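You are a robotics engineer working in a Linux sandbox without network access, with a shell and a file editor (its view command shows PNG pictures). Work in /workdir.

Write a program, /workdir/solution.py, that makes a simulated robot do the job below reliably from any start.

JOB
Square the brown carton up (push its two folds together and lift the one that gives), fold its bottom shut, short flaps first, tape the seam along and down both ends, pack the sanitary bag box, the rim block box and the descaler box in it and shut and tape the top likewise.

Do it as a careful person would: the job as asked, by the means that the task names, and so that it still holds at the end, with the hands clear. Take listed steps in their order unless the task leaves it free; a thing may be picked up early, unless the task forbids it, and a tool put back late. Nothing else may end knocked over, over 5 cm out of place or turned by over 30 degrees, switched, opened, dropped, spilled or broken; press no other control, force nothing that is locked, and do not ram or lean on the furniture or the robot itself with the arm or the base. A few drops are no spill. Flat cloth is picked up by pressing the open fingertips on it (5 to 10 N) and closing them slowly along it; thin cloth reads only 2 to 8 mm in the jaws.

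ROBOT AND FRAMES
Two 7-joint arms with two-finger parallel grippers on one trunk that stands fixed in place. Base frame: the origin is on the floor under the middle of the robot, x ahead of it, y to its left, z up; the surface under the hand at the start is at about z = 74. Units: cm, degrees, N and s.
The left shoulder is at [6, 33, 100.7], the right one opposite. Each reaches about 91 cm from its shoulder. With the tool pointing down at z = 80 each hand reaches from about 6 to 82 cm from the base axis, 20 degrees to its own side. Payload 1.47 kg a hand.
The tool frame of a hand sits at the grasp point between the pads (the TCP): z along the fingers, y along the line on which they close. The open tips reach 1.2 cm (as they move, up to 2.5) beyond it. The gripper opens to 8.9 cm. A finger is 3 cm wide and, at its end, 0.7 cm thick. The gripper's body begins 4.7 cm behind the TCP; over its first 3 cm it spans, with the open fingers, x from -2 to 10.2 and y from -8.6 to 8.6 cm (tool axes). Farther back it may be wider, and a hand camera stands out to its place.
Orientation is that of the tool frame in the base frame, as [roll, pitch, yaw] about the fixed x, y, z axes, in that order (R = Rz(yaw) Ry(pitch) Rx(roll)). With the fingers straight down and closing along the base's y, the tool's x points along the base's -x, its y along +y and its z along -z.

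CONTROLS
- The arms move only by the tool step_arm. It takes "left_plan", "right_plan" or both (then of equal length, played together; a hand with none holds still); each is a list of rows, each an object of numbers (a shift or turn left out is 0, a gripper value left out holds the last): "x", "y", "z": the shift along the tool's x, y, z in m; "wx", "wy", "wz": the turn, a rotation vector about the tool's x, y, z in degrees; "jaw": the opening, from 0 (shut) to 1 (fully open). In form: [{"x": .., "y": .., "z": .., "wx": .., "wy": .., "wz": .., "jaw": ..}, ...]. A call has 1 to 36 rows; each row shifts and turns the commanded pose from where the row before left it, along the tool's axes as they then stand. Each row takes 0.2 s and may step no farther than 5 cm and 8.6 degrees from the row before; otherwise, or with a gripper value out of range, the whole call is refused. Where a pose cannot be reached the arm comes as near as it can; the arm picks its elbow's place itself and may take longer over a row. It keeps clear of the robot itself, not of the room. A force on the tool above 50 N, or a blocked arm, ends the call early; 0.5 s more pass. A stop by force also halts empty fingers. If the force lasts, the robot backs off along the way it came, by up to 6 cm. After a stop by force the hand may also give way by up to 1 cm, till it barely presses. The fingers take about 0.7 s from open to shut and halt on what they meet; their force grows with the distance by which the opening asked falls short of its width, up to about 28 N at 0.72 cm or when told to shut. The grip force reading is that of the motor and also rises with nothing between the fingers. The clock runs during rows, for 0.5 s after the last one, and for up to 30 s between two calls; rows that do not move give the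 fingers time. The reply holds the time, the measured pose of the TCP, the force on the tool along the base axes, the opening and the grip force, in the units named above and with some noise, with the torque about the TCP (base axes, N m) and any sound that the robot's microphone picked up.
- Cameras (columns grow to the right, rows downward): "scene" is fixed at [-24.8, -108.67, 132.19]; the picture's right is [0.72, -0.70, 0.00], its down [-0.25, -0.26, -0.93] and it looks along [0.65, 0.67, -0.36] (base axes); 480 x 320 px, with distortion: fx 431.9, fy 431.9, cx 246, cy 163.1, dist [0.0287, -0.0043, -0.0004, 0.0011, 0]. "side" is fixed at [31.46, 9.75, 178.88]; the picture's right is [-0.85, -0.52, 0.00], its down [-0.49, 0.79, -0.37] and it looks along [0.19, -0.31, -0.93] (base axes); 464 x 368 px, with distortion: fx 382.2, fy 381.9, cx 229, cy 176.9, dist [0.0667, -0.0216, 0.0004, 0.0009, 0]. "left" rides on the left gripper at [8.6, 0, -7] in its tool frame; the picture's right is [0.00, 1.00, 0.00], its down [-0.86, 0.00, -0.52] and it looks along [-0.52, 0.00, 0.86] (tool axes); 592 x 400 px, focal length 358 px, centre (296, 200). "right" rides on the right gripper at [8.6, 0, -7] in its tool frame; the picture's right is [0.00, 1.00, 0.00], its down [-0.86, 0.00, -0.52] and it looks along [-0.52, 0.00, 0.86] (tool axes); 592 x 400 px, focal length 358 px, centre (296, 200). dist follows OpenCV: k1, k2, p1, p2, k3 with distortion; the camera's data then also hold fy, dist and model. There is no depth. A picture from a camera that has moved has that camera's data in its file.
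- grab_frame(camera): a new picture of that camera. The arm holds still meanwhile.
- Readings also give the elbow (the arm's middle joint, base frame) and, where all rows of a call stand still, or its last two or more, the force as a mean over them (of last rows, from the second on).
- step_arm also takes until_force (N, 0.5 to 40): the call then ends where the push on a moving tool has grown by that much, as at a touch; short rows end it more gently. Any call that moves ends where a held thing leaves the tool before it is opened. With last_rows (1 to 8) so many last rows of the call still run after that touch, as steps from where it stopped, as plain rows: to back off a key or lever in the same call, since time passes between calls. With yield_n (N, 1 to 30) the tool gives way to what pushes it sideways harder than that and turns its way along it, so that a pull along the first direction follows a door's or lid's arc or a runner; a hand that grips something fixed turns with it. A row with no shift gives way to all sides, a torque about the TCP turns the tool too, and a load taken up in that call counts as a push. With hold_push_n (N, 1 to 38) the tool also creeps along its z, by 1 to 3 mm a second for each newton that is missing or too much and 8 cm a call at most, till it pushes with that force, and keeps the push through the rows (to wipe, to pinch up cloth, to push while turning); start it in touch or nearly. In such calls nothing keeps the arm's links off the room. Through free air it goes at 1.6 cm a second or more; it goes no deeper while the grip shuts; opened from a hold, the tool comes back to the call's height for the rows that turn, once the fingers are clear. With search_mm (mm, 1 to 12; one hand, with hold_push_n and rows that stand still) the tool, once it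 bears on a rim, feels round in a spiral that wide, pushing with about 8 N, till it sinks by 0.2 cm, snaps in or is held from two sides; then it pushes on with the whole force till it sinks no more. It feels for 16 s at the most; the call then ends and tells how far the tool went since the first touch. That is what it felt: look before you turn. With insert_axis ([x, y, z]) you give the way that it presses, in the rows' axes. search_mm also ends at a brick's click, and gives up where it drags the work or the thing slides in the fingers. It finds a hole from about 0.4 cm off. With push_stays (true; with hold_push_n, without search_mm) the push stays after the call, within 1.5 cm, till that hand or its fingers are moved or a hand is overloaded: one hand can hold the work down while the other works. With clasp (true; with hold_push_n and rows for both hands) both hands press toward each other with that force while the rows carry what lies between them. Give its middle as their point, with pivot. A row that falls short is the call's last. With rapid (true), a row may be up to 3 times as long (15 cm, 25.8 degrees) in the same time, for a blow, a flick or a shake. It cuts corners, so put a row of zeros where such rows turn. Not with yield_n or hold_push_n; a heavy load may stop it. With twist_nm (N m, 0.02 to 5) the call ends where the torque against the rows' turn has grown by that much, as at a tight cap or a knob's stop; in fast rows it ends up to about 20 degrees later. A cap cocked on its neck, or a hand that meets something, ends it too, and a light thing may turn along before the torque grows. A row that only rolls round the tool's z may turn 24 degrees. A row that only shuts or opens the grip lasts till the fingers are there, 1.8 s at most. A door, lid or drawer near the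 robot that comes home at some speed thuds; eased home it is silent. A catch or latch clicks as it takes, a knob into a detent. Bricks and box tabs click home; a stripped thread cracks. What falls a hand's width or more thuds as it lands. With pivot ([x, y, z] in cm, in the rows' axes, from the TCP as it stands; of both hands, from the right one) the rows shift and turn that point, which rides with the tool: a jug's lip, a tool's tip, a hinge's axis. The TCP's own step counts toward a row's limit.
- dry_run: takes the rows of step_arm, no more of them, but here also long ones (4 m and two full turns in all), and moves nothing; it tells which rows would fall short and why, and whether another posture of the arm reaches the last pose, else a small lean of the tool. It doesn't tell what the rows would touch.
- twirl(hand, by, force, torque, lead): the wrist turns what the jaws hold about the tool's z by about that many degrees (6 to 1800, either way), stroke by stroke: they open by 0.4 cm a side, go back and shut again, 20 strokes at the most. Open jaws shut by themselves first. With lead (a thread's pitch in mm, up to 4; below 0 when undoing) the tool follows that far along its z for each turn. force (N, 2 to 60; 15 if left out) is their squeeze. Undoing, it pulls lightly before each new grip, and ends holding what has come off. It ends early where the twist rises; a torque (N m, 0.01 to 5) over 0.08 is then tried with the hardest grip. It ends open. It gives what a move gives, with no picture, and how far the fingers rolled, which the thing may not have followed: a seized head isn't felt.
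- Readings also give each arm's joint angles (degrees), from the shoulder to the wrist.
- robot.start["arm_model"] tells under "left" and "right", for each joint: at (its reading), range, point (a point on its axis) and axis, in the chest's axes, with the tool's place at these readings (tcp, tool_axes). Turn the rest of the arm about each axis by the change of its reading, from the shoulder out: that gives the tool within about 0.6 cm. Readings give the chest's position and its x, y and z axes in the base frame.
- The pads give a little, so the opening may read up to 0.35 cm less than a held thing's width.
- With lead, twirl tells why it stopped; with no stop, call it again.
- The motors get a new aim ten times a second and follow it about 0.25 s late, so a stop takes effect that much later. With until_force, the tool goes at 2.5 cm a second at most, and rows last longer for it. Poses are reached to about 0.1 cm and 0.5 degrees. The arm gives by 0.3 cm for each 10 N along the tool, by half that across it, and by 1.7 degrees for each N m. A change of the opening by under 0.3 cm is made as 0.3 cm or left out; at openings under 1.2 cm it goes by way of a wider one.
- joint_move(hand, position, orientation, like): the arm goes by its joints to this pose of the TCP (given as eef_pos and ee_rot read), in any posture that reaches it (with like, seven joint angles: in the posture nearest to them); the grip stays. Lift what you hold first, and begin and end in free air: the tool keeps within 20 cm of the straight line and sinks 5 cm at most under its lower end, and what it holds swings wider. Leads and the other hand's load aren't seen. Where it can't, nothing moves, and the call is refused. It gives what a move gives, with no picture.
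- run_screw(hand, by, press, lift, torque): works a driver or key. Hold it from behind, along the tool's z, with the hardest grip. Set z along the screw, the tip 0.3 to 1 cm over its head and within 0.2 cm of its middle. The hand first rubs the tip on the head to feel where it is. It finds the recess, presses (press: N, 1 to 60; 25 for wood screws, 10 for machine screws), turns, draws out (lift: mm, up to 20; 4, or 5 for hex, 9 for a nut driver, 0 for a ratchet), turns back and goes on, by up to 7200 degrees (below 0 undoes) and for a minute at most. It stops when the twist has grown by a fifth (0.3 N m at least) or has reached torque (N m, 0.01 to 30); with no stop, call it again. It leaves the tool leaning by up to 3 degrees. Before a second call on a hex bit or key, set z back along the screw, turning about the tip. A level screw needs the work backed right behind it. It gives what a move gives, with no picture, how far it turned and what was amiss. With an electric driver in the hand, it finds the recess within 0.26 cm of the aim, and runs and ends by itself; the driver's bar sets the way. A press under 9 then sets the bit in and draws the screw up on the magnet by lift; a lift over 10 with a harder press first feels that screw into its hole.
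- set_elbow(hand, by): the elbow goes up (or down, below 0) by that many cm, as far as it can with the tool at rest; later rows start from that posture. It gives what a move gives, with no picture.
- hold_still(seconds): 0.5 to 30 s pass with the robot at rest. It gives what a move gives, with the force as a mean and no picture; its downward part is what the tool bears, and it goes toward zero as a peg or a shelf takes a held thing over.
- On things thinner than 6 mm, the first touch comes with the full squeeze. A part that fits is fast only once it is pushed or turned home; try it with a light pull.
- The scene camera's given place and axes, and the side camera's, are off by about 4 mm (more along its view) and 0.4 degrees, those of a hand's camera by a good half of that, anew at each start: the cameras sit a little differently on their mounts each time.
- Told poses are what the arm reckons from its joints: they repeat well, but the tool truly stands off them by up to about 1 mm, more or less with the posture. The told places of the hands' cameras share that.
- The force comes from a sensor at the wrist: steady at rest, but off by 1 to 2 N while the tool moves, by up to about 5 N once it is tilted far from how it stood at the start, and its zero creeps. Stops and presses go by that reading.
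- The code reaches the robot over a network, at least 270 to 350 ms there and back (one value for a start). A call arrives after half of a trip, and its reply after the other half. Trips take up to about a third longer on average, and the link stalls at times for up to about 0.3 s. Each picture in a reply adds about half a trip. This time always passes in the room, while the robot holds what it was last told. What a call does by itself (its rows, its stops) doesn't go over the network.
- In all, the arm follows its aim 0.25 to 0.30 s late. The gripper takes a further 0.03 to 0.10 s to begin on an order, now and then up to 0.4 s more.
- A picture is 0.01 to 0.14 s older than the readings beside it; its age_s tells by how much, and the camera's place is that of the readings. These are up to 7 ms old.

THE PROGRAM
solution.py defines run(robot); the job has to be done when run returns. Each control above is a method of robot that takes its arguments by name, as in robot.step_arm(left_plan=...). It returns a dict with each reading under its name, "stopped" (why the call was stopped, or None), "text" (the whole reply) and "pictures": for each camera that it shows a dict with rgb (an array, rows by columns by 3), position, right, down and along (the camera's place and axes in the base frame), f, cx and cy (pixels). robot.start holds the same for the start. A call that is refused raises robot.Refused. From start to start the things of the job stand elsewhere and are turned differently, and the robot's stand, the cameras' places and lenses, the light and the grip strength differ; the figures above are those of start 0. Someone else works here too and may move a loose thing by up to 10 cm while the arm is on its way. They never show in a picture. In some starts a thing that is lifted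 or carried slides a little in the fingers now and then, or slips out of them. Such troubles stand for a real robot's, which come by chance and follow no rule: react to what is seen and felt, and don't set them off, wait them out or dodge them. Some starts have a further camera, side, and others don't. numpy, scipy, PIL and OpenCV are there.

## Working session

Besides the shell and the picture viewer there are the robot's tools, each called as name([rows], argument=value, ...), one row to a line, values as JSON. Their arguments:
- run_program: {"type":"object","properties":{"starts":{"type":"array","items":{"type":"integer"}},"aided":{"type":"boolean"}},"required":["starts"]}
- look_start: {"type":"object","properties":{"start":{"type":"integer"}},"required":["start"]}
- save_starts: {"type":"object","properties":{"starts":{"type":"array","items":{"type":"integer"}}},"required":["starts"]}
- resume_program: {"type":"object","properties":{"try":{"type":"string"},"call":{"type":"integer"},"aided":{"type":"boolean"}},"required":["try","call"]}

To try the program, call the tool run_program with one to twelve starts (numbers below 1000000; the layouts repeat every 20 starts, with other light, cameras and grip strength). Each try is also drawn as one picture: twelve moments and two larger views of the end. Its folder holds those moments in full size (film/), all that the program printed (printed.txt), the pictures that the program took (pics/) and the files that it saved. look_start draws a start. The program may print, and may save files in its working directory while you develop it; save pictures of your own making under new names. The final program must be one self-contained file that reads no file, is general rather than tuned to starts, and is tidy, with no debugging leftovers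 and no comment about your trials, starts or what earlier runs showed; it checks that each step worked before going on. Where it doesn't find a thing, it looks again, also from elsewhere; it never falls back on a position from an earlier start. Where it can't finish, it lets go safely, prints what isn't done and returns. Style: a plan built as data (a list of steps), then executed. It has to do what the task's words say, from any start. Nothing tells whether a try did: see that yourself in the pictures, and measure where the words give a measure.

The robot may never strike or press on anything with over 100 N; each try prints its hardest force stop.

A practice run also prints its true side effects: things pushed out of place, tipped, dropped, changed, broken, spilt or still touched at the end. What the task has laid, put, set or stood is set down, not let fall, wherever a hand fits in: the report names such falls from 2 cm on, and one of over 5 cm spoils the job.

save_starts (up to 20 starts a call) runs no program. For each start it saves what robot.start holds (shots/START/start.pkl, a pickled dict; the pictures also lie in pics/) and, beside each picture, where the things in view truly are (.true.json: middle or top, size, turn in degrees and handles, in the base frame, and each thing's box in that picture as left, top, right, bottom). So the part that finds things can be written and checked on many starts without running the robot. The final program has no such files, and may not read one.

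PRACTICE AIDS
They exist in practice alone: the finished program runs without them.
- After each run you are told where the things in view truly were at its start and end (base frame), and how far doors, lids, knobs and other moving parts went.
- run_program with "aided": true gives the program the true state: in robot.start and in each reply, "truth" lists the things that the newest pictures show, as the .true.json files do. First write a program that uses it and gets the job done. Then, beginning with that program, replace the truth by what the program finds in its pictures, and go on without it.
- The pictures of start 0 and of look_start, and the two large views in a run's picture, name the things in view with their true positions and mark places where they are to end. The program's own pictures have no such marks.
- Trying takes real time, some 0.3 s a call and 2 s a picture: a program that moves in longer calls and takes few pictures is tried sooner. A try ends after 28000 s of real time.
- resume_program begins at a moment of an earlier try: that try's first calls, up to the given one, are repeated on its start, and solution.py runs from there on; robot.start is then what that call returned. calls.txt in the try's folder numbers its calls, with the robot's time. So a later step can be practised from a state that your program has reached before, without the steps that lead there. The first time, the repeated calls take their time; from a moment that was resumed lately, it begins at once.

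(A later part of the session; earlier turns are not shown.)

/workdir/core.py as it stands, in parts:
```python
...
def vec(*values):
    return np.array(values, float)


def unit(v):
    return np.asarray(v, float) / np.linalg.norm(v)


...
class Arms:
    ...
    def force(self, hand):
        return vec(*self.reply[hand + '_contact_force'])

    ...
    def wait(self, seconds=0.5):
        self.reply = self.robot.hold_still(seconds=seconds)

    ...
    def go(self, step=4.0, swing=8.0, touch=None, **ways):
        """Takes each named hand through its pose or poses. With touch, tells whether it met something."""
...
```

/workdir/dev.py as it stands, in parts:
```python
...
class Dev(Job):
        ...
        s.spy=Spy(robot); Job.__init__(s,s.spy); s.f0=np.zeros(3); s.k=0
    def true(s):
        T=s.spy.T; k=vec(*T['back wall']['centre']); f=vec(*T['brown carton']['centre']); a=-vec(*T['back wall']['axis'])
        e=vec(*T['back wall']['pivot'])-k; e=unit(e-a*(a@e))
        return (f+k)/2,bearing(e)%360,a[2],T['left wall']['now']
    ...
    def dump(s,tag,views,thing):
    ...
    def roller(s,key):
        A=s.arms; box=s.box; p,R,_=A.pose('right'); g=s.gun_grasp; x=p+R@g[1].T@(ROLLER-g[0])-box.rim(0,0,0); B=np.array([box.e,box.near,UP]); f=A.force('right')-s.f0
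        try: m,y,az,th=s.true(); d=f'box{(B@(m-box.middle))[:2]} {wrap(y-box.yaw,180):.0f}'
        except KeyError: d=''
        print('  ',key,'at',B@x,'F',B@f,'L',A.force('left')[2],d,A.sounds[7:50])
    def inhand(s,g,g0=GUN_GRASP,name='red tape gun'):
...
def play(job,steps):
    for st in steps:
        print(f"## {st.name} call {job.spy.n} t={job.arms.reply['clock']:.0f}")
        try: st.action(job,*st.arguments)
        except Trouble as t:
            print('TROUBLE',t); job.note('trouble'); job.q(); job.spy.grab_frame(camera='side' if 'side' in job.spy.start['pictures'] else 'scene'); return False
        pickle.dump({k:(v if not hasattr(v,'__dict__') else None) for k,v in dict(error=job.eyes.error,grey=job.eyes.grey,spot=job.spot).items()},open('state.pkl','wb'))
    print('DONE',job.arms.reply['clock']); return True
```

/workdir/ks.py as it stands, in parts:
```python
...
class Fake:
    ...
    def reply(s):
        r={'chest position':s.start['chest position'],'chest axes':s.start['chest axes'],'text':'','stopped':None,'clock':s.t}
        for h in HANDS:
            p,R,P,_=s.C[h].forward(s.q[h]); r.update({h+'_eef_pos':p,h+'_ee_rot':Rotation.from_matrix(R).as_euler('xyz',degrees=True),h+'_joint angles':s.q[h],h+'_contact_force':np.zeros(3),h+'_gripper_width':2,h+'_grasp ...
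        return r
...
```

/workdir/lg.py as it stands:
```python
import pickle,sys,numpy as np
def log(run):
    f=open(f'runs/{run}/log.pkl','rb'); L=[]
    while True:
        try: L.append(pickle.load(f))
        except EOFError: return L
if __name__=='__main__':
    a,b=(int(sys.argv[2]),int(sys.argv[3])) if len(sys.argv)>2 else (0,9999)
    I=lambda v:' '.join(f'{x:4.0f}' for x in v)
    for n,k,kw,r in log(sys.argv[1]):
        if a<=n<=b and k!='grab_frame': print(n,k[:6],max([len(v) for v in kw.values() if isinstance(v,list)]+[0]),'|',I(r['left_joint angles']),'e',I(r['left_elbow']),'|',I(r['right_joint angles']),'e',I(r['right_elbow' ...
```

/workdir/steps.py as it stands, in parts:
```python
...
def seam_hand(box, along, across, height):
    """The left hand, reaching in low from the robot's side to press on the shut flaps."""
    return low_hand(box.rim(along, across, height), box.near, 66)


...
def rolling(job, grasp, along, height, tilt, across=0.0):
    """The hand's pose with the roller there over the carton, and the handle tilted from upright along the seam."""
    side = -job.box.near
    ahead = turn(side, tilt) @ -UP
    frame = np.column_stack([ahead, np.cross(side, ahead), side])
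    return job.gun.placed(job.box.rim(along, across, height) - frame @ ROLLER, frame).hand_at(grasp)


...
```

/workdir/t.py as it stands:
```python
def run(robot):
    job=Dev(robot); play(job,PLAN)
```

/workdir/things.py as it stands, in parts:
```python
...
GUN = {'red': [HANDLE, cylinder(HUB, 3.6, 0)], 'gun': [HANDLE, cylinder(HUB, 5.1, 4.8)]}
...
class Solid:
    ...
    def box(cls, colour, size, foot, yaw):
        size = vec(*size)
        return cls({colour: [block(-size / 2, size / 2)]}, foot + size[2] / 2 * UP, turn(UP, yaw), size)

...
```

View /workdir/runs/051_start2/film.png

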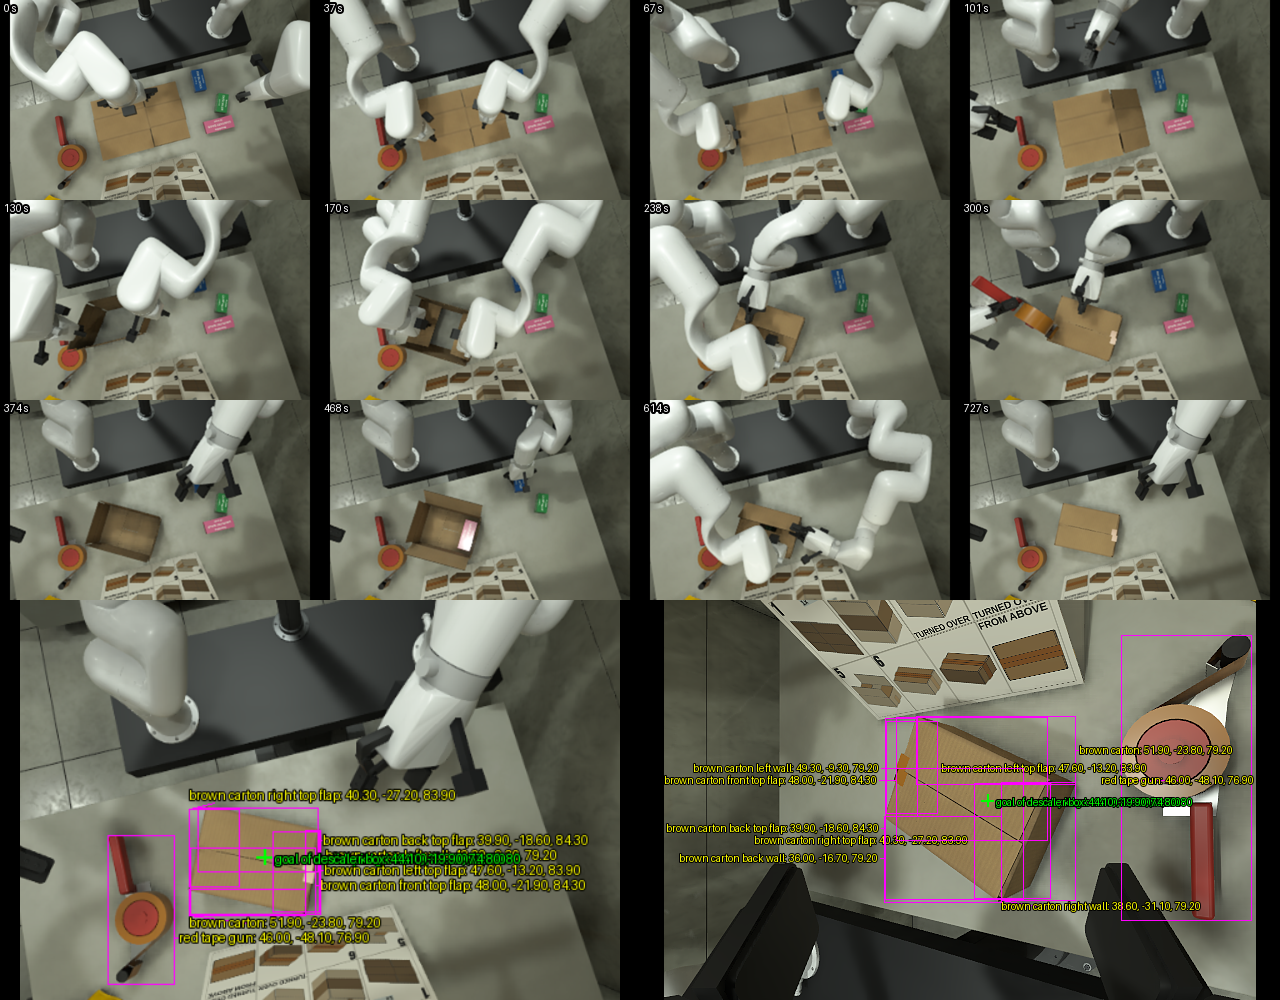

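```bash
cd /workdir && sed -n '1,/fold the short top/p' runs/051_start2/printed.txt | sed 's/ b:[^ ]* t:/ t:/; s/az1.0 //' | cut -c1-150; ls runs/051_start2 | tr '\n' ' '
```

```text
## find the things call 1 t=1
cal left 8 [ 0.1 -0.1 -0.2 -0.4  0.1  0. ] 0.8
cal right 3 [ 0.2 -0.1 -0.   0.  -0.2  0. ] 0.4
  saw1 flat a0.96 err[0.  0.2] 0.0  | C[ 40.5 -15.   74.7] e270 az-0.0 th2 t:0,0,0,0
  sanitary [51.5 19.  75.4] 90 a0.96 err[-0. -0.  0.] 0.1
  rim bloc [29.8 15.7 76. ] 176 a0.94 err[0.  0.2 0. ] -0.3
  descaler [42.7 22.7 76.3] 156 a0.80 err[-0.  0.  0.] -0.9
  red tape [ 45.5 -47.9  76.9] 0 a0.87 err[-0.  0.  0.] 0.3
## make room at the folds call 16 t=30
drag [ 40.5 -14.8 270. ] [ 43.5 -14.8 268. ] [6.2] [2.1]
  pressed 40 L[-2  2 10] R[-4  0 16] w5.0,5.1 C[ 40.5 -15.   74.7] e270 az-0.0 th2 t:0,0,0,0 
  saw2 flat a0.96 err[0.1 0. ] 0.2  | C[ 43.4 -15.   74.7] e268 az-0.0 th2 t:0,0,0,0
## push the folds together and lift the one that gives call 27 t=53
  touch 64 L[-1  7  2] R[ 0 -8  0] w4.9,4.9 C[ 43.4 -14.9  74.7] e268 az-0.0 th2 t:0,0,0,0 
  crack 67 L[ 0 25  0] R[ -1 -25   0] w4.9,4.9 C[ 43.5 -14.7  75.5] e268 az-0.0 th6 t:0,0,0,0 
  open 74 L[ 0  1 -1] R[ 0 -2 -1] w4.9,4.9 C[ 43.4 -15.1  89.7] e269 az-0.0 th105 t:0,0,0,0 
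  saw3 lying a0.97 err[-0.  -0.1] 0.3 th47 [2 1 4 3] | C[ 43.5 -13.6  80.3] e269 az-0.0 th44 t:0,0,0,0
## stand the carton up call 41 t=95
  pinched 106 L[ 0 -1  1] R[0 0 0] w0.4,8.9 C[ 43.4 -13.6  79.6] e268 az-0.1 th36 t:2,0,0,0 
  turned 114 L[ 1 -1 -2] R[0 0 0] w0.4,8.9 C[ 43.9 -17.   82.1] e269 az-1.0 th56 t:1,0,0,0 
  saw4 standing a0.96 err[0.  0.1] 0.7 th55 [-1  2 -2  1] | C[ 39.8 -21.7  87.6] e269 az-1.0 th56 t:1,0,0,0
## square the carton call 54 t=125
  pinch 133 L[0 0 0] R[ 0 -1  0] w0.4,0.4 C[ 39.8 -21.4  87.6] e268 az-1.0 th56 t:1,0,0,0 
  over 143 L[-2 -4 -1] R[ 2  4 -1] w0.4,0.4 C[ 39.8 -21.8  88.6] e268 az-1.0 th135 t:1,0,0,0 
  saw5 standing a0.97 err[0.1 0.2] 0.8 th90 [0 1 0 1] | C[ 44.  -20.2  87.6] e238 az-1.0 th91 t:1,0,0,0
## fold the short bottom flaps in call 68 t=158
  creased 170 L[ 0 -2  4] R[-1  0  5] w0.0,0.0 C[ 44.2 -20.1  87.6] e238 az-1.0 th90 t:0,0,0,0 
  saw6 standing a0.96 err[0.1 0.1] 0.8 th88 [ 0 59  0 57] | C[ 44.1 -19.9  87.6] e238 az-1.0 th89 t:1,0,0,0
## fold the long bottom flaps shut call 77 t=189
   q [  10   19    2  104   70   98 -125] [ -18  -29   14  144   83   60 -106]
  kept 205 L[0 0 0] R[1 0 4] w0.4,0.0 C[ 44.1 -19.9  87.6] e238 az-1.0 th89 t:1,0,0,0 
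  45 208 L[0 0 3] R[0 0 3] w0.4,0.0 C[ 44.1 -20.   87.6] e238 az-1.0 th89 t:1,0,0,0 
  far 90 223 L[ 1 -1  2] R[-3 -3 14] w0.4,0.0 C[ 44.  -20.   87.6] e238 az-1.0 th90 t:1,0,1,0 
   q [ 61  -1  10 122 -92  36 111] [ -2   8  17 109   9  73  43]
  held 240 L[-2  2 11] R[ 1 -2 12] w0.0,0.0 C[ 44.1 -19.6  87.6] e237 az-1.0 th88 t:0,0,3,0 
  saw7 standing a0.98 err[-0.1  0.6] 0.7 th87 [96 89 96 89] | C[ 44.2 -19.6  87.6] e236 az-1.0 th88 t:0,0,3,0
## take the tape gun for the bottom call 98 t=247
  red tape [ 45.6 -47.8  76.9] 1 a0.81 err[0.1 0.1 0. ] 0.9
  inhand a0.99 [-4.9 -1.9  0.2] 46.0 nominal [-5.2 -1.8  0.3] 44.0 err[-0.4  0.2  0.2] [-0.4  0.1  0.2]
## tape the bottom seam call 111 t=272
   (-15.5, -6.4, 6) at [-15.4   0.2  -6.6] F [ 0.4  0.6 -4.1] L 12.9 box[0.1 0.6] -0 
   q [  58   22    9  110 -115   36  131] [ 14  36   0  60  36 110  50]
   (-11.8, -6.2, 6) at [-13.1   0.1  -6.2] F [-7.5 -0.3  0.3] L 12.9 box[0.2 0.6] -1 
   (-11.9, -0.4, 8) at [-12.9   0.1  -0.5] F [-6.2 -0.5 -0.6] L 12.9 box[0.3 0.7] 0 rip, rip
   (-1, 0.85, 8) at [-1.4 -0.1  1.7] F [-1.8  0.1 16.2] L 12.2 box[1.  0.6] -1 rip
   (11.5, 0.65, 45) at [11.1 -0.1  1.1] F [-1.6 -0.3  7.7] L 12.4 box[1.  0.1] -1 
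   (12.1, -6.2, 60) at [12.9 -0.4 -6.6] F [ 7.7 -1.   1.5] L 13.3 box[0.4 0.2] 3 
   (13.0, -6.2, 37) at [13.9 -0.4 -6.3] F [11.2 -1.2  5.9] L 13.5 box[0.1 0.2] 4 
   (16, 4, 42) at [15.9  0.1  4. ] F [-0.3  0.1  0.3] L 12.8 box[0.4 0.3] 4 
## put the tape gun back after the bottom call 122 t=314
  inhand a0.94 [-4.6 -1.9  0.6] 27.5 nominal [-5.2 -1.8  0.3] 44.0 err[-0.2  0.1  0.3] [-0.1  0.1  0.2]
  gun down 323 L[ 0 -1  0] R[0 0 0] w0.0,2.2 C[ 43.1 -18.8  87.6] e241 az-1.0 th92 t:1,0,0,0 
## check the bottom seam call 128 t=328
  saw8 standing a0.96 err[0.1 0.1] 1.7 th89 [88 85 94 89] | C[ 43.1 -18.8  87.6] e241 az-1.0 th92 t:1,0,0,0
tape 0.07 [np.float64(0.125), np.float64(0.0)]
## turn the carton over call 133 t=336
  clasped 346 L[6 9 0] R[ -6 -11   0] w7.2,7.2 C[ 43.5 -18.4  87.6] e240 az-1.0 th92 t:1,0,0,0 
  spin 353 L[2 9 0] R[-2 -9  0] w7.2,7.2 C[ 44.2 -20.4  88.5] e260 az-0.0 th91 t:1,0,0,0 
   q [ 21  32  -1 121 106  83 -64] [-65  27  24 135  61  90 -67]
  spin 358 L[3 8 0] R[ -2 -10   0] w7.2,7.2 C[ 44.5 -20.4  81. ] e261 th90 t:1,0,0,0 
   q [  33   28   -7  118   89   60 -141] [ -67   18   34  139   50   68 -150]
  saw9 upright a0.96 err[0.1 0.2] -1.1 th87 [2 0 1 1] | C[ 44.2 -20.5  79.4] e242 th90 t:1,0,0,0
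## spread the long flaps call 148 t=375
   q [  67   16   -9   92   -3   61 -150] [-30   2  40 106   6  82  37]
  spread 388 L[ 5 -4  2] R[-6  2  2] w0.0,0.0 C[ 44.1 -20.4  79.4] e241 th90 t:-48,0,-50,0 
  saw10 upright a0.95 err[0.1 0.2] -1.3 th89 [-24   0 -27   1] | C[ 44.2 -20.4  79.4] e242 th90 t:-24,0,-26,0
## pack the sanitary bag box call 157 t=402
  sanitary [51.4 19.  75.4] 90 a0.98 err[-0.1 -0.   0. ] -0.1
  grip 10.1 5.45
  inhand a0.98 [0.4 0.1 1.9] 14.4 nominal [0.6 0.  1.7] 14.0 err[ 0.1  0.  -0.3] 
  down 434 L[-1  0  3] R[0 0 0] w5.5,8.8 C[ 44.  -20.4  79.5] e242 th90 t:-24,0,-26,0 
  pushed 446 L[ 0 -1  0] R[0 0 0] w0.0,8.8 C[ 44.  -20.4  79.5] e242 th90 t:-24,0,-26,0 
  sanitary [ 48.2 -13.2  76.1] 150 a0.99 err[-0.   0.  -0.2] -0.4
  in box [-8.   0.1] -1
## pack the rim block box call 181 t=449
  rim bloc [29.7 15.6 76. ] 176 a0.96 err[-0.1  0.1  0. ] 0.1
  grip 16.3 5.21
  inhand a0.99 [ 0.5 -0.   1.5] 14.6 nominal [0.6 0.  1.4] 14.0 err[ 0.1  0.  -0.2] 
   STOP stopped in row 3 (left hand): the force on the tool changed by as much as was asked; the commanded pose now lies on the row's line, as far alo
  down 482 L[ 0 -1  0] R[ 0  0 -1] w5.2,8.8 C[ 44.  -20.4  79.4] e242 th90 t:-24,0,-26,0 
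  pushed 493 L[ 0 -1  0] R[0 0 0] w0.0,8.8 C[ 44.2 -20.5  79.4] e242 th90 t:-24,0,-26,0 
  rim bloc [ 40.2 -27.2  76.7] 153 a0.97 err[-0.2  0.  -0.2] -0.1
  in box [8.1 0.1] 3
## pack the descaler box call 205 t=497
  descaler [42.6 22.7 76.3] 157 a0.96 err[-0.1  0.   0. ] -0.3
  grip 12.8 4.55
  inhand a0.98 [ 0.5 -0.   2. ] 14.6 nominal [0.6 0.  1.7] 14.0 err[ 0.2  0.1 -0.2] 
  down 528 L[ 0  0 -2] R[0 0 0] w4.5,8.8 C[ 44.  -20.4  79.4] e242 th90 t:-24,0,-26,0 
  descaler [ 44.  -19.9  77. ] 150 a0.99 err[-0.2  0.1  0.3] -0.2
  in box [-0.   0.4] -1
## fold the short top flaps in call 224 t=533
calls.txt d01_flat.pkl d02_flat.pkl d03_lying.pkl d04_standing.pkl d05_standing.pkl d06_standing.pkl d07_standing.pkl d08_standing.pkl d09_upright.pkl d10_upright.pkl d11_upright.pkl d12_upright.pkl d13_upright.pkl film film.png log.pkl o01_flat.jpg o02_flat.jpg o03_lying.jpg o04_standing.jpg o05_standing.jpg o06_standing.jpg o07_standing.jpg o08_standing.jpg o09_upright.jpg o10_upright.jpg o11_upright.jpg o12_upright.jpg o13_upright.jpg pics printed.txt solution.py state.pkl 
```

```bash
cd /workdir && python3 - <<'E'
from lg import log
for n,k,kw,r in log('051_start2'):
    if 'heard' in r['text']: print(n,k,[l for l in r['text'].split('\n') if 'heard' in l])
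E
grep -h -B1 -A0 "rip\|snap" runs/044_start1/printed.txt runs/048_start1/printed.txt runs/034_start1/printed.txt | cut -c1-170; grep -n -A45 "^def tape_seam" old/c4/steps.py
```

```text
35 step_arm ['heard: thud']
115 step_arm ['heard: rip, rip']
116 step_arm ['heard: rip']
117 step_arm ['heard: snap']
270 step_arm ['heard: rip']
271 step_arm ['heard: rip, snap, rip']
272 step_arm ['heard: rip, snap']
   q [-57 -56 108 116 -11 -13  69] [ 24 -73 -74 158 -77  37  11]
gripped t=188 L[ 0.6  0.7 17.1] R[0.4 0.2 0.5] w=0.0,2.2 C=[ 44.6 -20.8  87.6] e=-123/0 az=-1.00 th=88 b:90,90,87,90 t:0,0,2,0 
--
(-11.8, -6.2, 6) at [-13.2   0.1  -5.9] F [-6.4  0.6 -0.1] L 20.9 box [0.  0.5 0.1] 0 87.3 2.5 
(-11.8, -3, 8) at [-13.    0.1  -2.7] F [-6.1  0.2 -1. ] L 21.0 box [0.2 0.5 0.1] 0 87.4 2.4 rip
(-11.9, -0.4, 8) at [-13.   -0.   -0.1] F [-4.9  0.1  0.1] L 21.0 box [0.2 0.5 0.2] 1 87.4 2.4 rip
(-11, 0.9, 8) at [-11.4   0.1   1.5] F [-0.8  0.2  8.2] L 20.4 box [0.  0.5 0. ] 0 89.9 2.3 rip
(-6, 0.85, 8) at [-6.4  0.1  1.5] F [-1.1  0.3 10. ] L 20.3 box [0.  0.5 0. ] 0 89.8 2.3 rip
(-1, 0.85, 8) at [-1.4  0.2  1.5] F [-1.3 -0.2 10.7] L 20.3 box [0.  0.5 0. ] 0 89.8 2.3 rip, rip
moved t=222 L[-0.9  2.2 18.1] R[1.6 0.6 6.8] w=0.0,2.2 C=[ 44.8 -20.9  87.6] e=-123/0 az=-1.00 th=88 b:90,90,89,90 t:0,0,1,2 
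(5, 0.95, 28) at [4.6 0.1 1.4] F [-0.9  0.1  6.7] L 18.5 box [0.  0.3 0. ] 0 90.0 0.9 rip, rip, rip
(11.5, 1.05, 45) at [11.3  0.1  1.3] F [ 0.  -0.4  4.5] L 18.5 box [0.  0.3 0. ] 0 90.0 0.9 rip, rip, rip
(12.3, -1.1, 60) at [13.   0.  -1.6] F [ 8.5 -0.3  1. ] L 18.5 box [-0.4  0.3  0. ] 1 90.0 0.2 rip
(12.1, -3.5, 60) at [12.7 -0.1 -4. ] F [7.9 0.  0.7] L 18.5 box [-0.3  0.3  0. ] 1 90.0 0.2 rip
--
(12.4, -6.2, 42) at [12.9  0.1 -6.2] F [10.4  0.3  3.6] L 18.2 box [-0.4  0.3  0. ] 2 90.0 0.2 
(16, 4, 42) at [15.8  0.1  4.2] F [-0.1 -0.  -0.2] L 18.3 box [-0.4  0.3  0. ] 2 90.0 0.3 snap
--
   q [ 47  65  46  87  49 -71 -56] [ 25 -75 -74 158 -79  38  12] elb [ 22  10 110] [-17 -49 110]
gripped 480 L[-2  3 13] R[0 1 0] w0.0,2.2 C[ 46.  -20.1  79.2] e-119 az1.0 th88 b:89,89,90,90 t:90,90,90,87 
--
   q [ 48  66  46  86  49 -71 -56] [ 160  -60 -111   65  -12   98   67] elb [ 22  10 110] [ 32 -37 114]
(-11.8, -6.2, 6) at [-13.1  -0.3  -6.2] F [-7.6 -0.4 -0.7] L 15.8 box [0. 0. 0.] 0 90.0 90.3 rip
(-11.8, -3, 8) at [-13.   -0.4  -2.9] F [-7.1 -0.8  0.5] L 15.6 box [ 0. -0.  0.] 0 90.0 90.3 snap, rip
(-11.9, -0.4, 8) at [-13.   -0.3  -0.5] F [-6.3 -0.5 -0.6] L 15.7 box [ 0. -0.  0.] 0 90.0 90.3 rip
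(-11, 0.9, 8) at [-12.   -0.3   1.4] F [-5.2 -0.3  9. ] L 15.5 box [ 0. -0.  0.] 0 90.0 90.3 rip
(-6, 0.85, 8) at [-6.5 -0.3  1.4] F [-1.8 -0.4 13.3] L 15.4 box [ 0. -0.  0.] 0 90.0 90.3 rip
(-1, 0.85, 8) at [-1.5 -0.4  1.4] F [-1.9 -1.  13.7] L 15.5 box [ 0. -0.  0.] 0 90.0 90.3 rip, rip
moved 514 L[-4  6 16] R[1 1 9] w0.0,2.2 C[ 46.  -20.1  79.2] e-119 az1.0 th88 b:89,89,90,90 t:90,90,90,90 
(5, 0.75, 28) at [ 4.4 -0.4  1.2] F [-0.4 -1.  10.1] L 16.1 box [ 0. -0.  0.] 0 90.0 90.3 rip, rip, rip
(11.5, 0.65, 45) at [10.9 -0.3  1.2] F [-1.3 -0.7  7.6] L 16.5 box [ 0. -0.  0.] 0 90.0 90.3 rip, rip, rip
(12.3, -1.1, 60) at [13.2 -0.6 -1.8] F [ 8.2 -1.5  1. ] L 15.7 box [-0.3 -0.2  0. ] 1 90.0 90.3 rip
(12.1, -3.5, 60) at [13.  -0.5 -4.3] F [ 8.7 -1.3  0.8] L 15.9 box [-0.3 -0.2  0. ] 1 90.0 90.3 rip
(12.1, -6.2, 60) at [13.  -0.5 -6.8] F [ 8.7 -1.2  1.7] L 15.9 box [-0.3 -0.2  0. ] 1 90.0 90.3 snap, rip
(13.0, -6.2, 37) at [13.8 -0.4 -6.2] F [11.2 -0.4  6.2] L 16.1 box [-0.3 -0.2  0. ] 1 90.0 90.2 
(16, 4, 42) at [15.9 -0.4  4. ] F [-0.6 -0.6  0.4] L 15.8 box [-0.3 -0.2  0. ] 1 90.0 90.2 snap
--
hold [-0.97  0.43 20.05] F e/n/z -0.6 0.7 10.1 [-1.8  0.3 17.5] [41.9, -11.9] 90.4 90.5 None [] []
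top [ 4.1   0.34 20.02] F e/n/z -0.5 0.1 6.4 [-1.7 -0.1 17.7] [41.9, -12.0] 90.4 90.5 None [] ['heard: rip, rip, rip']
top [ 8.17  0.27 19.98] F e/n/z -0.6 0.1 4.2 [-1.5 -0.3 17.4] [41.9, -12.0] 90.4 90.4 None [] ['heard: rip']
top [12.07  0.27 19.94] F e/n/z -0.5 -0.2 5.2 [-1.5 -0.8 17.4] [41.9, -12.0] 90.4 90.4 None [] ['heard: rip']
top [12.8   0.1  19.76] F e/n/z 1.2 -0.1 10.3 [-1.2 -0.9 17.3] [41.9, -12.0] 90.4 90.4 None [] []
top [13.59  0.05 18.03] F e/n/z -0.4 -0.0 0.4 [ 0.3  0.  17.2] [42.0, -11.9] 90.4 90.4 None [] ['heard: rip']
top [13.47  0.19 17.02] F e/n/z 4.2 -0.5 1.0 [ 0.3  0.  17.2] [42.0, -11.9] 90.4 90.4 None [] ['heard: rip']
top [13.26  0.09 15.31] F e/n/z 6.7 -0.3 1.2 [ 1.1  0.3 17.4] [42.1, -11.8] 90.4 90.4 None [] []
top [13.07  0.01 13.72] F e/n/z 7.8 -0.4 1.1 [ 2.3  0.1 17.2] [42.2, -11.8] 90.4 90.4 None [] ['heard: rip']
--
cut [12.89 -0.05 12.49] F e/n/z 3.9 0.1 0.9 [ 1.5  1.3 17.8] [42.2, -11.7] 90.4 90.4 None [] []
cut [13.13 -0.06 12.66] F e/n/z 9.5 -0.8 4.3 [ 2.3  0.9 17.6] [42.2, -11.7] 90.4 90.4 None [] ['heard: snap']
--
left_ft_torque: [-0.03, -0.02, -0.07]
left_gripper_width: 0.0
191:def tape_seam(job, box, gun):
192-    """Rolls the tape up the far end, along the seam and down the near end, and cuts it there."""
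193-    arms = job.arms
194-
195-    def roll(*keys, step=0.7):
196-        arms.go(step=step, swing=4, right=[gun.rolling(box.rim(s, 0, z), box.e, tilt) for s, z, tilt in keys])
197-        job.roller(box, gun, keys[-1])
198-
199-    arms.go(step=3, swing=5, right=gun.rolling(box.rim(-2, -4, 6), box.e, 25)); job.q()
200-    arms.go(step=0.5, left=seam_hand(box, 8, -0.5, -1.1))
201-    roll((-16, 5, 12), (-15.5, -6.4, 6), step=2.5); job.q(); job.f0 = arms.force('right')
202-    roll((-13.6, -6.4, 6), (-11.8, -6.2, 6))
203-    roll((-11.8, -3, 8))
204-    roll((-11.9, -0.4, 8))
205-    roll((-12.9, 0.85, 8), (-12.5, 1.65, 8), (-11.5, 1.65, 8), (-11, 0.9, 8))
206-    roll((-6, 0.85, 8))
207-    roll((-1, 0.85, 8))
208-    arms.go(step=1.2, left=[seam_hand(box, *k) for k in ((8, -0.5, 1.6), (4, 5.5, 1.6), (4, 5.5, -0.9))]); job.note('moved')
209-    roll((5, 0.75, 28))
210-    roll((11.5, 0.65, 45))
211-    roll((13.2, 0.7, 52), (14.2, 0.4, 58), (14, -0.8, 60), (12.3, -1.1, 60))
212-    roll((12.1, -3.5, 60))
213-    roll((12.1, -6.2, 60))
214-    roll((12.2, -6.2, 50), (12.5, -6.2, 42), (13.0, -6.2, 37))
215-    roll((16, -5.5, 40), (16, 4, 42), step=1.5)
216-    arms.go(step=2, left=seam_hand(box, 4, 9, 7))
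217-
218-
219-def put_gun_back(job, gun):
220-    arms = job.arms
221-    arms.go(step=3, swing=5, right=gun.lying(20)); job.q()
222-    arms.go(step=3, right=gun.lying(3))
223-    arms.go(step=0.5, right=gun.lying()); job.note('down')
224-    arms.laden.discard('right')
225-    arms.grip(right=0.5)
226-    arms.go(step=2, right=[gun.lying(1, 7), gun.lying(14, 9)])
227-
228-
229-def turn_over(job, box, middle, yaw):
230-    """Clasps the carton by its end walls and rolls it over, rocking on the fingertips as it goes."""
231-    def hands(x, y, height, yaw, spin, lean, gap):
232-        e, (c, s) = heading(yaw), cos_sin(lean)
233-        up = turn(e, spin) @ UP
234-        poses = []
235-        for out in (-e, e):
236-            frame = axes(-c * up - s * out, c * out - s * up)
```

```bash
cd /workdir && python3 -c "
import cv2,numpy as np
a=cv2.imread('runs/051_start2/o08_standing.jpg');b=cv2.imread('runs/051_start2/o13_upright.jpg')
cv2.imwrite('v/a.png',np.vstack([a[40:330],b[60:330]]))"
```

```text
(no output)
```

View /workdir/v/a.png

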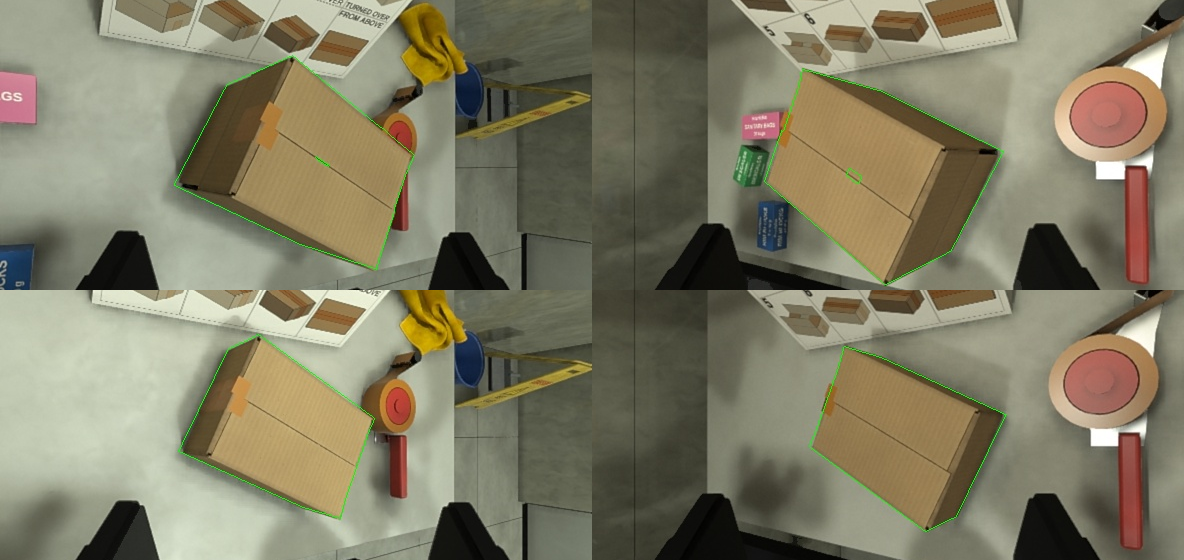

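```bash
cd /workdir && python3 - <<'E'
from lg import log
import numpy as np
np.set_printoptions(precision=2,suppress=True)
from scipy.spatial.transform import Rotation as Ro
L=log('051_start2')
for a,b,yaw in ((108,123,237),(265,279,240)):
  e=np.array([np.cos(np.radians(yaw)),np.sin(np.radians(yaw)),0]); near=np.array([e[1],-e[0],0]); B=np.array([e,near,[0,0,1]])
  for n,k,kw,r in L:
    if a<=n<=b and k!='grab_frame':
        R=Ro.from_euler('xyz',r['right_ee_rot'],degrees=True).as_matrix()
        print(n,k[:4],list(kw)[0][:5],len(list(kw.values())[0]),'F',B@r['right_contact_force'],'T',B@r['right_ft_torque'],'Ttool',R.T@r['right_ft_torque'],r['right_gripper_width'],r['right_grasp_force'],[l for l in r['text'].split('\n') if 'heard' in l])
E
ls runs/051_start2/film runs/051_start2/pics | tr '\n' ' '
```

```text
108 step right 4 F [-0.08  0.05 -4.8 ] T [-0.16  0.23 -0.03] Ttool [-0.1  -0.26 -0.05] 2.21 27.0 []
109 step right 7 F [-0.61  0.16 -4.6 ] T [-0.14  0.27 -0.06] Ttool [-0.15 -0.27 -0.06] 2.21 26.7 []
110 step right 19 F [ 0.3   0.28 -3.6 ] T [ 0.11  0.2  -0.06] Ttool [-0.14  0.12  0.15] 2.21 26.5 []
112 step left_ 3 F [ 0.16  0.25 -4.  ] T [ 0.07  0.2  -0.03] Ttool [-0.14  0.08  0.14] 2.21 26.8 []
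113 step right 13 F [ 0.38  0.59 -4.1 ] T [ 0.09  0.1  -0.03] Ttool [-0.06  0.09  0.08] 2.21 26.9 []
114 step right 6 F [-7.08  0.3  -3.8 ] T [ 0.01 -1.41 -0.19] Ttool [ 1.15  0.04 -0.85] 2.24 26.8 []
115 step right 9 F [-5.8   0.07 -4.7 ] T [ 0.09 -1.11 -0.15] Ttool [ 0.89  0.11 -0.67] 2.28 26.8 ['heard: rip, rip']
116 step right 25 F [-1.45  0.7  12.1 ] T [ 0.2  -0.26 -0.01] Ttool [ 0.18  0.2  -0.19] 2.21 27.5 ['heard: rip']
117 step left_ 13 F [-1.48  0.48 10.6 ] T [ 0.34 -0.15  0.01] Ttool [ 0.07  0.34 -0.15] 2.21 26.8 ['heard: snap']
118 step right 36 F [-1.22  0.32  3.6 ] T [ 0.35 -0.61 -0.01] Ttool [ 0.27  0.25 -0.59] 2.21 27.0 []
119 step right 25 F [ 8.1  -0.37 -2.6 ] T [ 0.15  1.27 -0.43] Ttool [-0.86  0.45  0.94] 2.28 27.4 []
120 step right 11 F [11.55 -0.58  1.8 ] T [ 0.2   0.87 -0.38] Ttool [-0.5   0.39  0.74] 2.28 27.0 []
121 step right 10 F [ 0.08  0.67 -3.8 ] T [ 0.01  0.28 -0.04] Ttool [-0.19  0.04  0.21] 2.21 27.3 []
122 step left_ 5 F [ 0.13  0.39 -4.  ] T [-0.02  0.26 -0.04] Ttool [-0.16  0.01  0.21] 2.21 26.8 []
265 step right 7 F [-0.43  0.25 -5.2 ] T [-0.1   0.23 -0.06] Ttool [-0.15 -0.2  -0.06] 2.21 26.8 []
266 step right 19 F [ 0.2   0.35 -4.2 ] T [ 0.08  0.2  -0.05] Ttool [-0.13  0.09  0.15] 2.21 26.9 []
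268 step left_ 2 F [ 0.41  0.11 -4.2 ] T [ 0.04  0.17 -0.05] Ttool [-0.1   0.06  0.14] 2.21 27.1 []
269 step right 13 F [ 0.17 -0.1  -4.6 ] T [-0.02  0.1  -0.03] Ttool [-0.06 -0.02  0.09] 2.21 26.3 []
270 step right 6 F [-6.62  0.13 -4.  ] T [ 0.04 -1.23 -0.1 ] Ttool [ 0.97  0.06 -0.75] 2.24 27.5 ['heard: rip']
271 step right 9 F [-5.93 -0.27 -4.8 ] T [ 0.01 -1.13 -0.07] Ttool [ 0.88  0.02 -0.7 ] 2.24 26.9 ['heard: rip, snap, rip']
272 step right 25 F [-1.56  0.9   9.5 ] T [ 0.32 -0.12  0.03] Ttool [ 0.04  0.32 -0.14] 2.21 26.9 ['heard: rip, snap']
273 step left_ 13 F [-1.5  0.4  9.1] T [ 0.27 -0.07  0.04] Ttool [ 0.    0.26 -0.11] 2.21 26.6 []
274 step right 36 F [-0.48  0.16  4.2 ] T [ 0.37 -0.69 -0.03] Ttool [ 0.35  0.28 -0.64] 2.21 26.1 []
275 step right 25 F [ 7.79 -0.11 -3.5 ] T [ 0.04  1.19 -0.46] Ttool [-0.75  0.41  0.94] 2.28 27.6 []
276 step right 11 F [13.04 -0.02  1.9 ] T [ 0.12  0.96 -0.42] Ttool [-0.54  0.35  0.84] 2.28 27.3 []
277 step right 10 F [ 0.25  0.43 -4.2 ] T [-0.05  0.23 -0.06] Ttool [-0.11  0.    0.21] 2.21 26.5 []
278 step left_ 5 F [ 0.2   0.35 -4.3 ] T [-0.06  0.24 -0.04] Ttool [-0.13 -0.02  0.21] 2.21 26.7 []
runs/051_start2/film: 00_0s.png 01_37s.png 02_67s.png 03_101s.png 04_130s.png 05_170s.png 06_238s.png 07_300s.png 08_374s.png 09_468s.png 10_614s.png 11_727s.png  runs/051_start2/pics: 000_left.json 000_left.png 000_right.json 000_right.png 000_scene.json 000_scene.png 000_side.json 000_side.png 006_left.json 006_left.png 007_right.json 007_right.png 012_left.json 012_left.png 013_right.json 013_right.png 018_left.json 018_left.png 019_right.json 019_right.png 032_left.json 032_left.png 033_right.json 033_right.png 052_left.json 052_left.png 053_right.json 053_right.png 069_left.json 069_left.png 070_right.json 070_right.png 087_left.json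 087_left.png 088_right.json 088_right.png 098_left.json 098_left.png 099_right.json 099_right.png 124_right.json 124_right.png 128_right.json 128_right.png 131_right.json 131_right.png 139_right.json 139_right.png 153_right.json 153_right.png 164_left.json 164_left.png 165_right.json 165_right.png 181_left.json 181_left.png 182_right.json 182_right.png 191_left.json 191_left.png 192_right.json 192_right.png 195_left.json 195_left.png 198_left.json 198_left.png 200_left.json 200_left.png 206_left.json 206_left.png 218_left.json 218_left.png 221_left.json 221_left.png 224_left.json 224_left.png 226_left.json 226_left.png 232_left.json 232_left.png 244_left.json 244_left.png 247_left.json 247_left.png 250_left.json 250_left.png 252_left.json 252_left.png 258_left.json 258_left.png 264_left.json 264_left.png 273_left.json 273_left.png 274_right.json 274_right.png 297_right.json 297_right.png 300_right.json 300_right.png 303_right.json 303_right.png 311_right.json 311_right.png 324_right.json 324_right.png 334_left.json 334_left.png 335_right.json 335_right.png 
```

```bash
cd /workdir && python3 - <<'E'
s=open('dev.py').read()
s=s.replace('''        pickle.dump({k:(v if not hasattr(v,'__dict__') else None) for k,v in dict(error=job.eyes.error,grey=job.eyes.grey,spot=job.spot).items()},open('state.pkl','wb'))
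''','''        job.save()
''')
s=s.replace('''    def true(s):''','''    def save(s):
        f=lambda v:('@',type(v).__name__,v.__dict__) if isinstance(v,(Solid,Carton)) else {k:f(x) for k,x in v.items()} if isinstance(v,dict) else v
        pickle.dump(dict(job=f({k:v for k,v in s.__dict__.items() if k not in('arms','eyes','spy')}),eyes=(s.eyes.error,s.eyes.grey),arms=(s.arms.aim,s.arms.laden),T=s.spy.T),open(f'state{s.spy.n}.pkl','wb'))
    def load(s,run,n):
        def f(v):
            if isinstance(v,tuple) and len(v)==3 and isinstance(v[0],str) and v[0]=='@':
                o=object.__new__(globals()[v[1]]); o.__dict__.update(v[2])
                if 'red' in getattr(o,'shape',()): o.shape=GUN
                return o
            return {k:f(x) for k,x in v.items()} if isinstance(v,dict) else v
        d=STATE; s.__dict__.update(f(d['job'])); s.eyes.error,s.eyes.grey=d['eyes']; s.arms.aim,s.arms.laden=d['arms']; s.spy.T={**d['T'],**s.spy.T}; s.spy.n=n+1
    def true(s):''')
s=s.replace("        print('  ',key,'at',B@x,'F',B@f,'L',A.force('left')[2],d,A.sounds[7:50])","""        t=s.spy.T.get('red tape gun'); ga=''
        if t:
            c=vec(*t['centre']); u=unit(c-vec(*t['handles'][0])); ga=f"gun{np.degrees(np.arcsin(u@box.near)):.0f}"
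        print('  ',key,'at',B@x,'F',B@f,'Ty',round(R[:,1]@A.reply['right_ft_torque'],2),'L',A.force('left')[2],d,ga,A.sounds[7:50])""")
open('dev.py','w').write(s)
E
cat > mk.sh <<'E'
cd /workdir; cat core.py things.py vis.py steps.py dev.py > solution.py
if [ -n "$1" ]; then python3 -c "
import sys;print('STATE=pickle.loads(%r)'%open(sys.argv[1],'rb').read())" runs/$1*/state$2.pkl >> solution.py; echo "RESUME=('$1',$2)" >> solution.py; fi
cat t.py >> solution.py; python3 -m py_compile solution.py; python3 -m pyflakes solution.py 2>/dev/null; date
E
echo 'def run(robot):
    job=Dev(robot); play(job,PLAN[:8])' > t.py; sh mk.sh; sed -n '108,114p' runs/051_start2/calls.txt | cut -c1-100
```

```text
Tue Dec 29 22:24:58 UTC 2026
108 265.1 s step_arm
109 267.3 s step_arm
110 272.0 s step_arm
111 272.4 s grab_frame
112 274.3 s step_arm
113 277.9 s step_arm
114 280.0 s step_arm
```

run_program(starts=[2], aided=true)

```text
start 2: the program ran to its end; ended at 275 s after 111 calls; force stops 0; side effects: stock carton back bottom is still touched; stock carton front bottom is still touched; stock gun is still touched; picture: runs/052_start2/film.png
truly, at the start (base frame, cm): brown carton middle [40.5, -6.5, 74.2], turned -90.0 degrees; sanitary bag box middle [51.5, 19.0, 75.4], turned -90.0 degrees; brown carton inside top [36.0, -6.5, 82.8], turned -90.0 degrees; rim block box middle [29.8, 15.5, 76.0], turned -4.0 degrees; descaler box middle [42.7, 22.7, 76.3], turned -23.0 degrees; brown carton back wall middle [40.5, -23.5, 75.2], turned to 178.0 degrees (shut 90.0, open 0.0); brown carton back bottom flap middle [31.1, -23.5, 75.2], turned to 0.0 degrees (shut 90.0, open 0.0); brown carton left wall middle [40.5, -3.0, 74.9], turned to 2.0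 degrees (shut 90.0, open 0.0); brown carton front bottom flap middle [31.1, -6.5, 74.2], turned to 0.0 degrees (shut 90.0, open 0.0); brown carton left bottom flap middle [31.5, -3.0, 74.9], turned to 0.0 degrees (shut 90.0, open 0.0); brown carton right wall middle [40.5, -27.0, 74.5], turned to 2.0 degrees (shut 90.0, open 0.0); brown carton right bottom flap middle [31.5, -27.0, 74.5], turned to -0.0 degrees (shut 90.0, open 0.0); brown carton back top flap middle [49.9, -23.5, 75.2], turned to 0.0 degrees (shut 90.0, open 0.0); brown carton front top flap middle [49.9, -6.5, 74.2], turned to 0.0 degrees (shut 90.0, open 0.0); brown carton left top flap middle [49.5, -3.0, 74.9], turned to 0.0 degrees (shut 90.0, open 0.0); brown carton right top flap middle [49.5, -27.0, 74.5], turned to -0.0 degrees (shut 90.0, open 0.0)
truly, at the end (base frame, cm): brown carton middle [37.1, -14.6, 87.6], turned -124.0 degrees; sanitary bag box middle [51.5, 19.0, 75.4], turned -90.0 degrees; brown carton inside top [44.3, -19.4, 92.1], turned -124.0 degrees; rim block box middle [29.8, 15.5, 76.0], turned -4.0 degrees; descaler box middle [42.7, 22.7, 76.3], turned -23.0 degrees; brown carton right bottom flap middle [39.9, -26.3, 92.3], turned to 90.0 degrees (shut 90.0, open 0.0); red tape gun middle [47.4, -20.9, 113.8], turned 58.0 degrees; brown carton right wall middle [37.4, -29.8, 87.6], turned to 88.0 degrees (shut 90.0, open 0.0); brown carton back bottom flap middle [47.6, -22.3, 92.7], turned to 90.3 degrees (shut 90.0, open 0.0); brown carton front bottom flap middle [40.6, -17.0, 93.1], turned to 84.8 degrees (shut 90.0, open 0.0); brown carton back wall middle [51.2, -24.7, 87.6], turned to 92.0 degrees (shut 90.0, open 0.0); brown carton left bottom flap middle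 [48.4, -13.1, 92.3], turned to 90.0 degrees (shut 90.0, open 0.0); brown carton right top flap middle [37.4, -29.8, 78.7], turned to 0.6 degrees (shut 90.0, open 0.0); brown carton back top flap middle [51.0, -24.6, 78.3], turned to 3.0 degrees (shut 90.0, open 0.0); brown carton front top flap middle [37.1, -14.6, 78.3], turned to 0.2 degrees (shut 90.0, open 0.0); brown carton left wall middle [50.9, -9.6, 87.6], turned to 88.0 degrees (shut 90.0, open 0.0)
truly, parts that move: brown carton back wall turns from 90 (shut) to 0 (open) degrees: 178 at the start, 45 to 178 on the way, 92 at the end; brown carton back bottom flap turns from 90 (shut) to 0 (open) degrees: 0 at the start, -8 to 90.3 on the way, 90.3 at the end; brown carton left wall turns from 90 (shut) to 0 (open) degrees: 2 at the start, 2 to 135 on the way, 88 at the end; brown carton front bottom flap turns from 90 (shut) to 0 (open) degrees: 0 at the start, -0.3 to 84.8 on the way, 84.8 at the end; brown carton left bottom flap turns from 90 (shut) to 0 (open) degrees: 0 at the start, 0 to 115.2 on the way, 90 at the end; brown carton right wall turns from 90 (shut) to 0 (open) degrees: 2 at the start, 2 to 135 on the way, 88 at the end; brown carton right bottom flap turns from 90 (shut) to 0 (open) degrees: -0 at the start, -0.3 to 121.9 on the way, 90 at the end; brown carton back top flap turns from 90 (shut) to 0 (open) degrees: 0 at the start, 0 to 3.2 on the way, 3 at the end
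[ 43.3 -14.6  74.7] e269 az-0.0 th2 b:0,0,0,0 t:0,0,0,0
## push the folds together and lift the one that gives call 27 t=52
  touch 63 L[-1 11  4] R[  0 -11   0] w5.0,4.8 C[ 43.3 -14.7  74.7] e268 az-0.0 th2 b:0,0,0,0 t:0,0,0,0 
  crack 66 L[ 0 27  0] R[ -1 -28   0] w4.9,4.8 C[ 43.4 -14.4  75.5] e269 az-0.0 th6 b:0,0,0,0 t:0,0,0,0 
  open 73 L[ 0  1 -1] R[ 0 -1  0] w4.9,4.8 C[ 43.3 -14.8  89.9] e269 az-0.0 th106 b:0,0,0,0 t:0,0,0,0 
  saw3 lying a0.97 err[-0.1 -0.1] -0.1 th48 [1 0 5 4] | C[ 43.  -14.1  80.3] e269 az-0.0 th45 b:0,0,0,0 t:0,0,0,0
## stand the carton up call 41 t=94
  pinched 106 L[ 0 -1  0] R[0 0 0] w0.4,8.8 C[ 43.  -14.   79.7] e269 az-0.1 th37 b:0,0,-8,0 t:2,0,0,0 
  turned 114 L[ 1 -1 -1] R[0 0 0] w0.4,8.8 C[ 43.8 -17.2  82.1] e269 az-1.0 th57 b:0,0,-3,0 t:1,0,0,0 
  saw4 standing a0.96 err[-0.   0.1] 0.8 th55 [-1  2 -2  1] | C[ 40.2 -21.8  87.6] e268 az-1.0 th57 b:0,0,0,0 t:1,0,0,0
## square the carton call 54 t=125
  pinch 134 L[0 1 0] R[ 0 -1  0] w0.4,0.4 C[ 40.1 -21.8  87.6] e268 az-1.0 th56 b:0,0,0,0 t:1,0,0,0 
  over 144 L[-2 -2 -1] R[ 2  2 -1] w0.4,0.4 C[ 40.1 -21.8  88.6] e268 az-1.0 th135 b:0,0,0,0 t:1,0,0,0 
  saw5 standing a0.97 err[0.  0.2] 1.3 th89 [0 2 1 2] | C[ 44.  -20.5  87.6] e238 az-1.0 th91 b:0,0,0,0 t:1,0,0,0
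## fold the short bottom flaps in call 68 t=159
  creased 171 L[ 0 -1  4] R[0 1 5] w0.0,0.0 C[ 44.2 -20.2  87.6] e238 az-1.0 th90 b:0,121,0,114 t:0,0,0,0 
  saw6 standing a0.96 err[0.1 0.1] 0.7 th88 [ 0 58  1 59] | C[ 44.1 -20.1  87.6] e238 az-1.0 th90 b:0,72,0,68 t:1,0,0,0
## fold the long bottom flaps shut call 77 t=190
   q [  10   19    3  103   70   99 -126] [ -18  -29   14  144   82   61 -107]
  kept 206 L[ 1 -1 -1] R[0 0 3] w0.4,0.0 C[ 44.1 -20.1  87.6] e238 az-1.0 th89 b:0,97,0,103 t:1,0,0,0 
  45 210 L[1 0 2] R[0 0 3] w0.4,0.0 C[ 44.2 -20.2  87.6] e238 az-1.0 th89 b:44,97,0,103 t:1,0,0,0 
  far 90 225 L[0 0 1] R[-2 -4 13] w0.4,0.0 C[ 44.  -20.1  87.6] e237 az-1.0 th89 b:59,90,90,90 t:1,0,1,0 
   q [ 65   0   6 122 -91  36 110] [ -2   8  17 109   9  74  43]
  held 242 L[-2  2 11] R[ 1 -2 12] w0.0,0.0 C[ 44.  -19.6  87.6] e236 az-1.0 th88 b:84,90,90,90 t:0,0,2,0 
  saw7 standing a0.98 err[-0.2  0.5] 0.1 th87 [91 89 94 90] | C[ 44.2 -19.6  87.6] e236 az-1.0 th88 b:84,90,90,90 t:0,0,3,0
## take the tape gun for the bottom call 98 t=248
  red tape [ 45.6 -47.8  76.9] 1 a0.81 err[0.1 0.1 0. ] 1.0
  inhand a0.99 [-4.7 -1.9  0.2] 45.6 nominal [-5.2 -1.8  0.3] 44.0 err[-0.4  0.2  0.2] [-0.4  0.2  0.2]
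DONE 274.0
```

```bash
cd /workdir && cat > t.py <<'E'
def run(robot):
    job=Dev(robot); job.load(*RESUME); arms,box=job.arms,job.box
    g=job.gun_grasp; job.gun_grasp=(g[0]+vec(-0.4,0.2,0),g[1])
    def roll(*keys, step=0.7):
        arms.go(step=step, swing=4, right=[rolling(job, job.gun_grasp, along, height, tilt) for along, height, tilt in keys]); job.roller(keys[-1])
    arms.go(step=0.5, left=seam_hand(box, 8, -0.7, -1.1))
    roll((-16, 5, 12), (-15.5, -6.4, 6), step=2.5); job.f0 = arms.force('right')
    roll((-13.6, -6.4, 6), (-11.8, -6.2, 6))
    roll((-11.8, -3, 8)); roll((-11.9, -0.4, 8))
    for k in ((-12.9, 0.85, 8), (-12.5, 1.65, 8), (-11.5, 1.65, 8), (-11, 0.9, 8), (-10,0.9,8),(-8.5,0.9,8),(-6, 0.85, 8),(-3.5,.85,8), (-1, 0.85, 8)): roll(k)
    arms.wait(1); job.roller('wait'); print(arms.reply['text'][-80:])
    job.spy.grab_frame(camera='left'); job.spy.grab_frame(camera='side'); job.spy.grab_frame(camera='right')
E
sh mk.sh 052 111
```

```text
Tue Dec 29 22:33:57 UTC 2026
```

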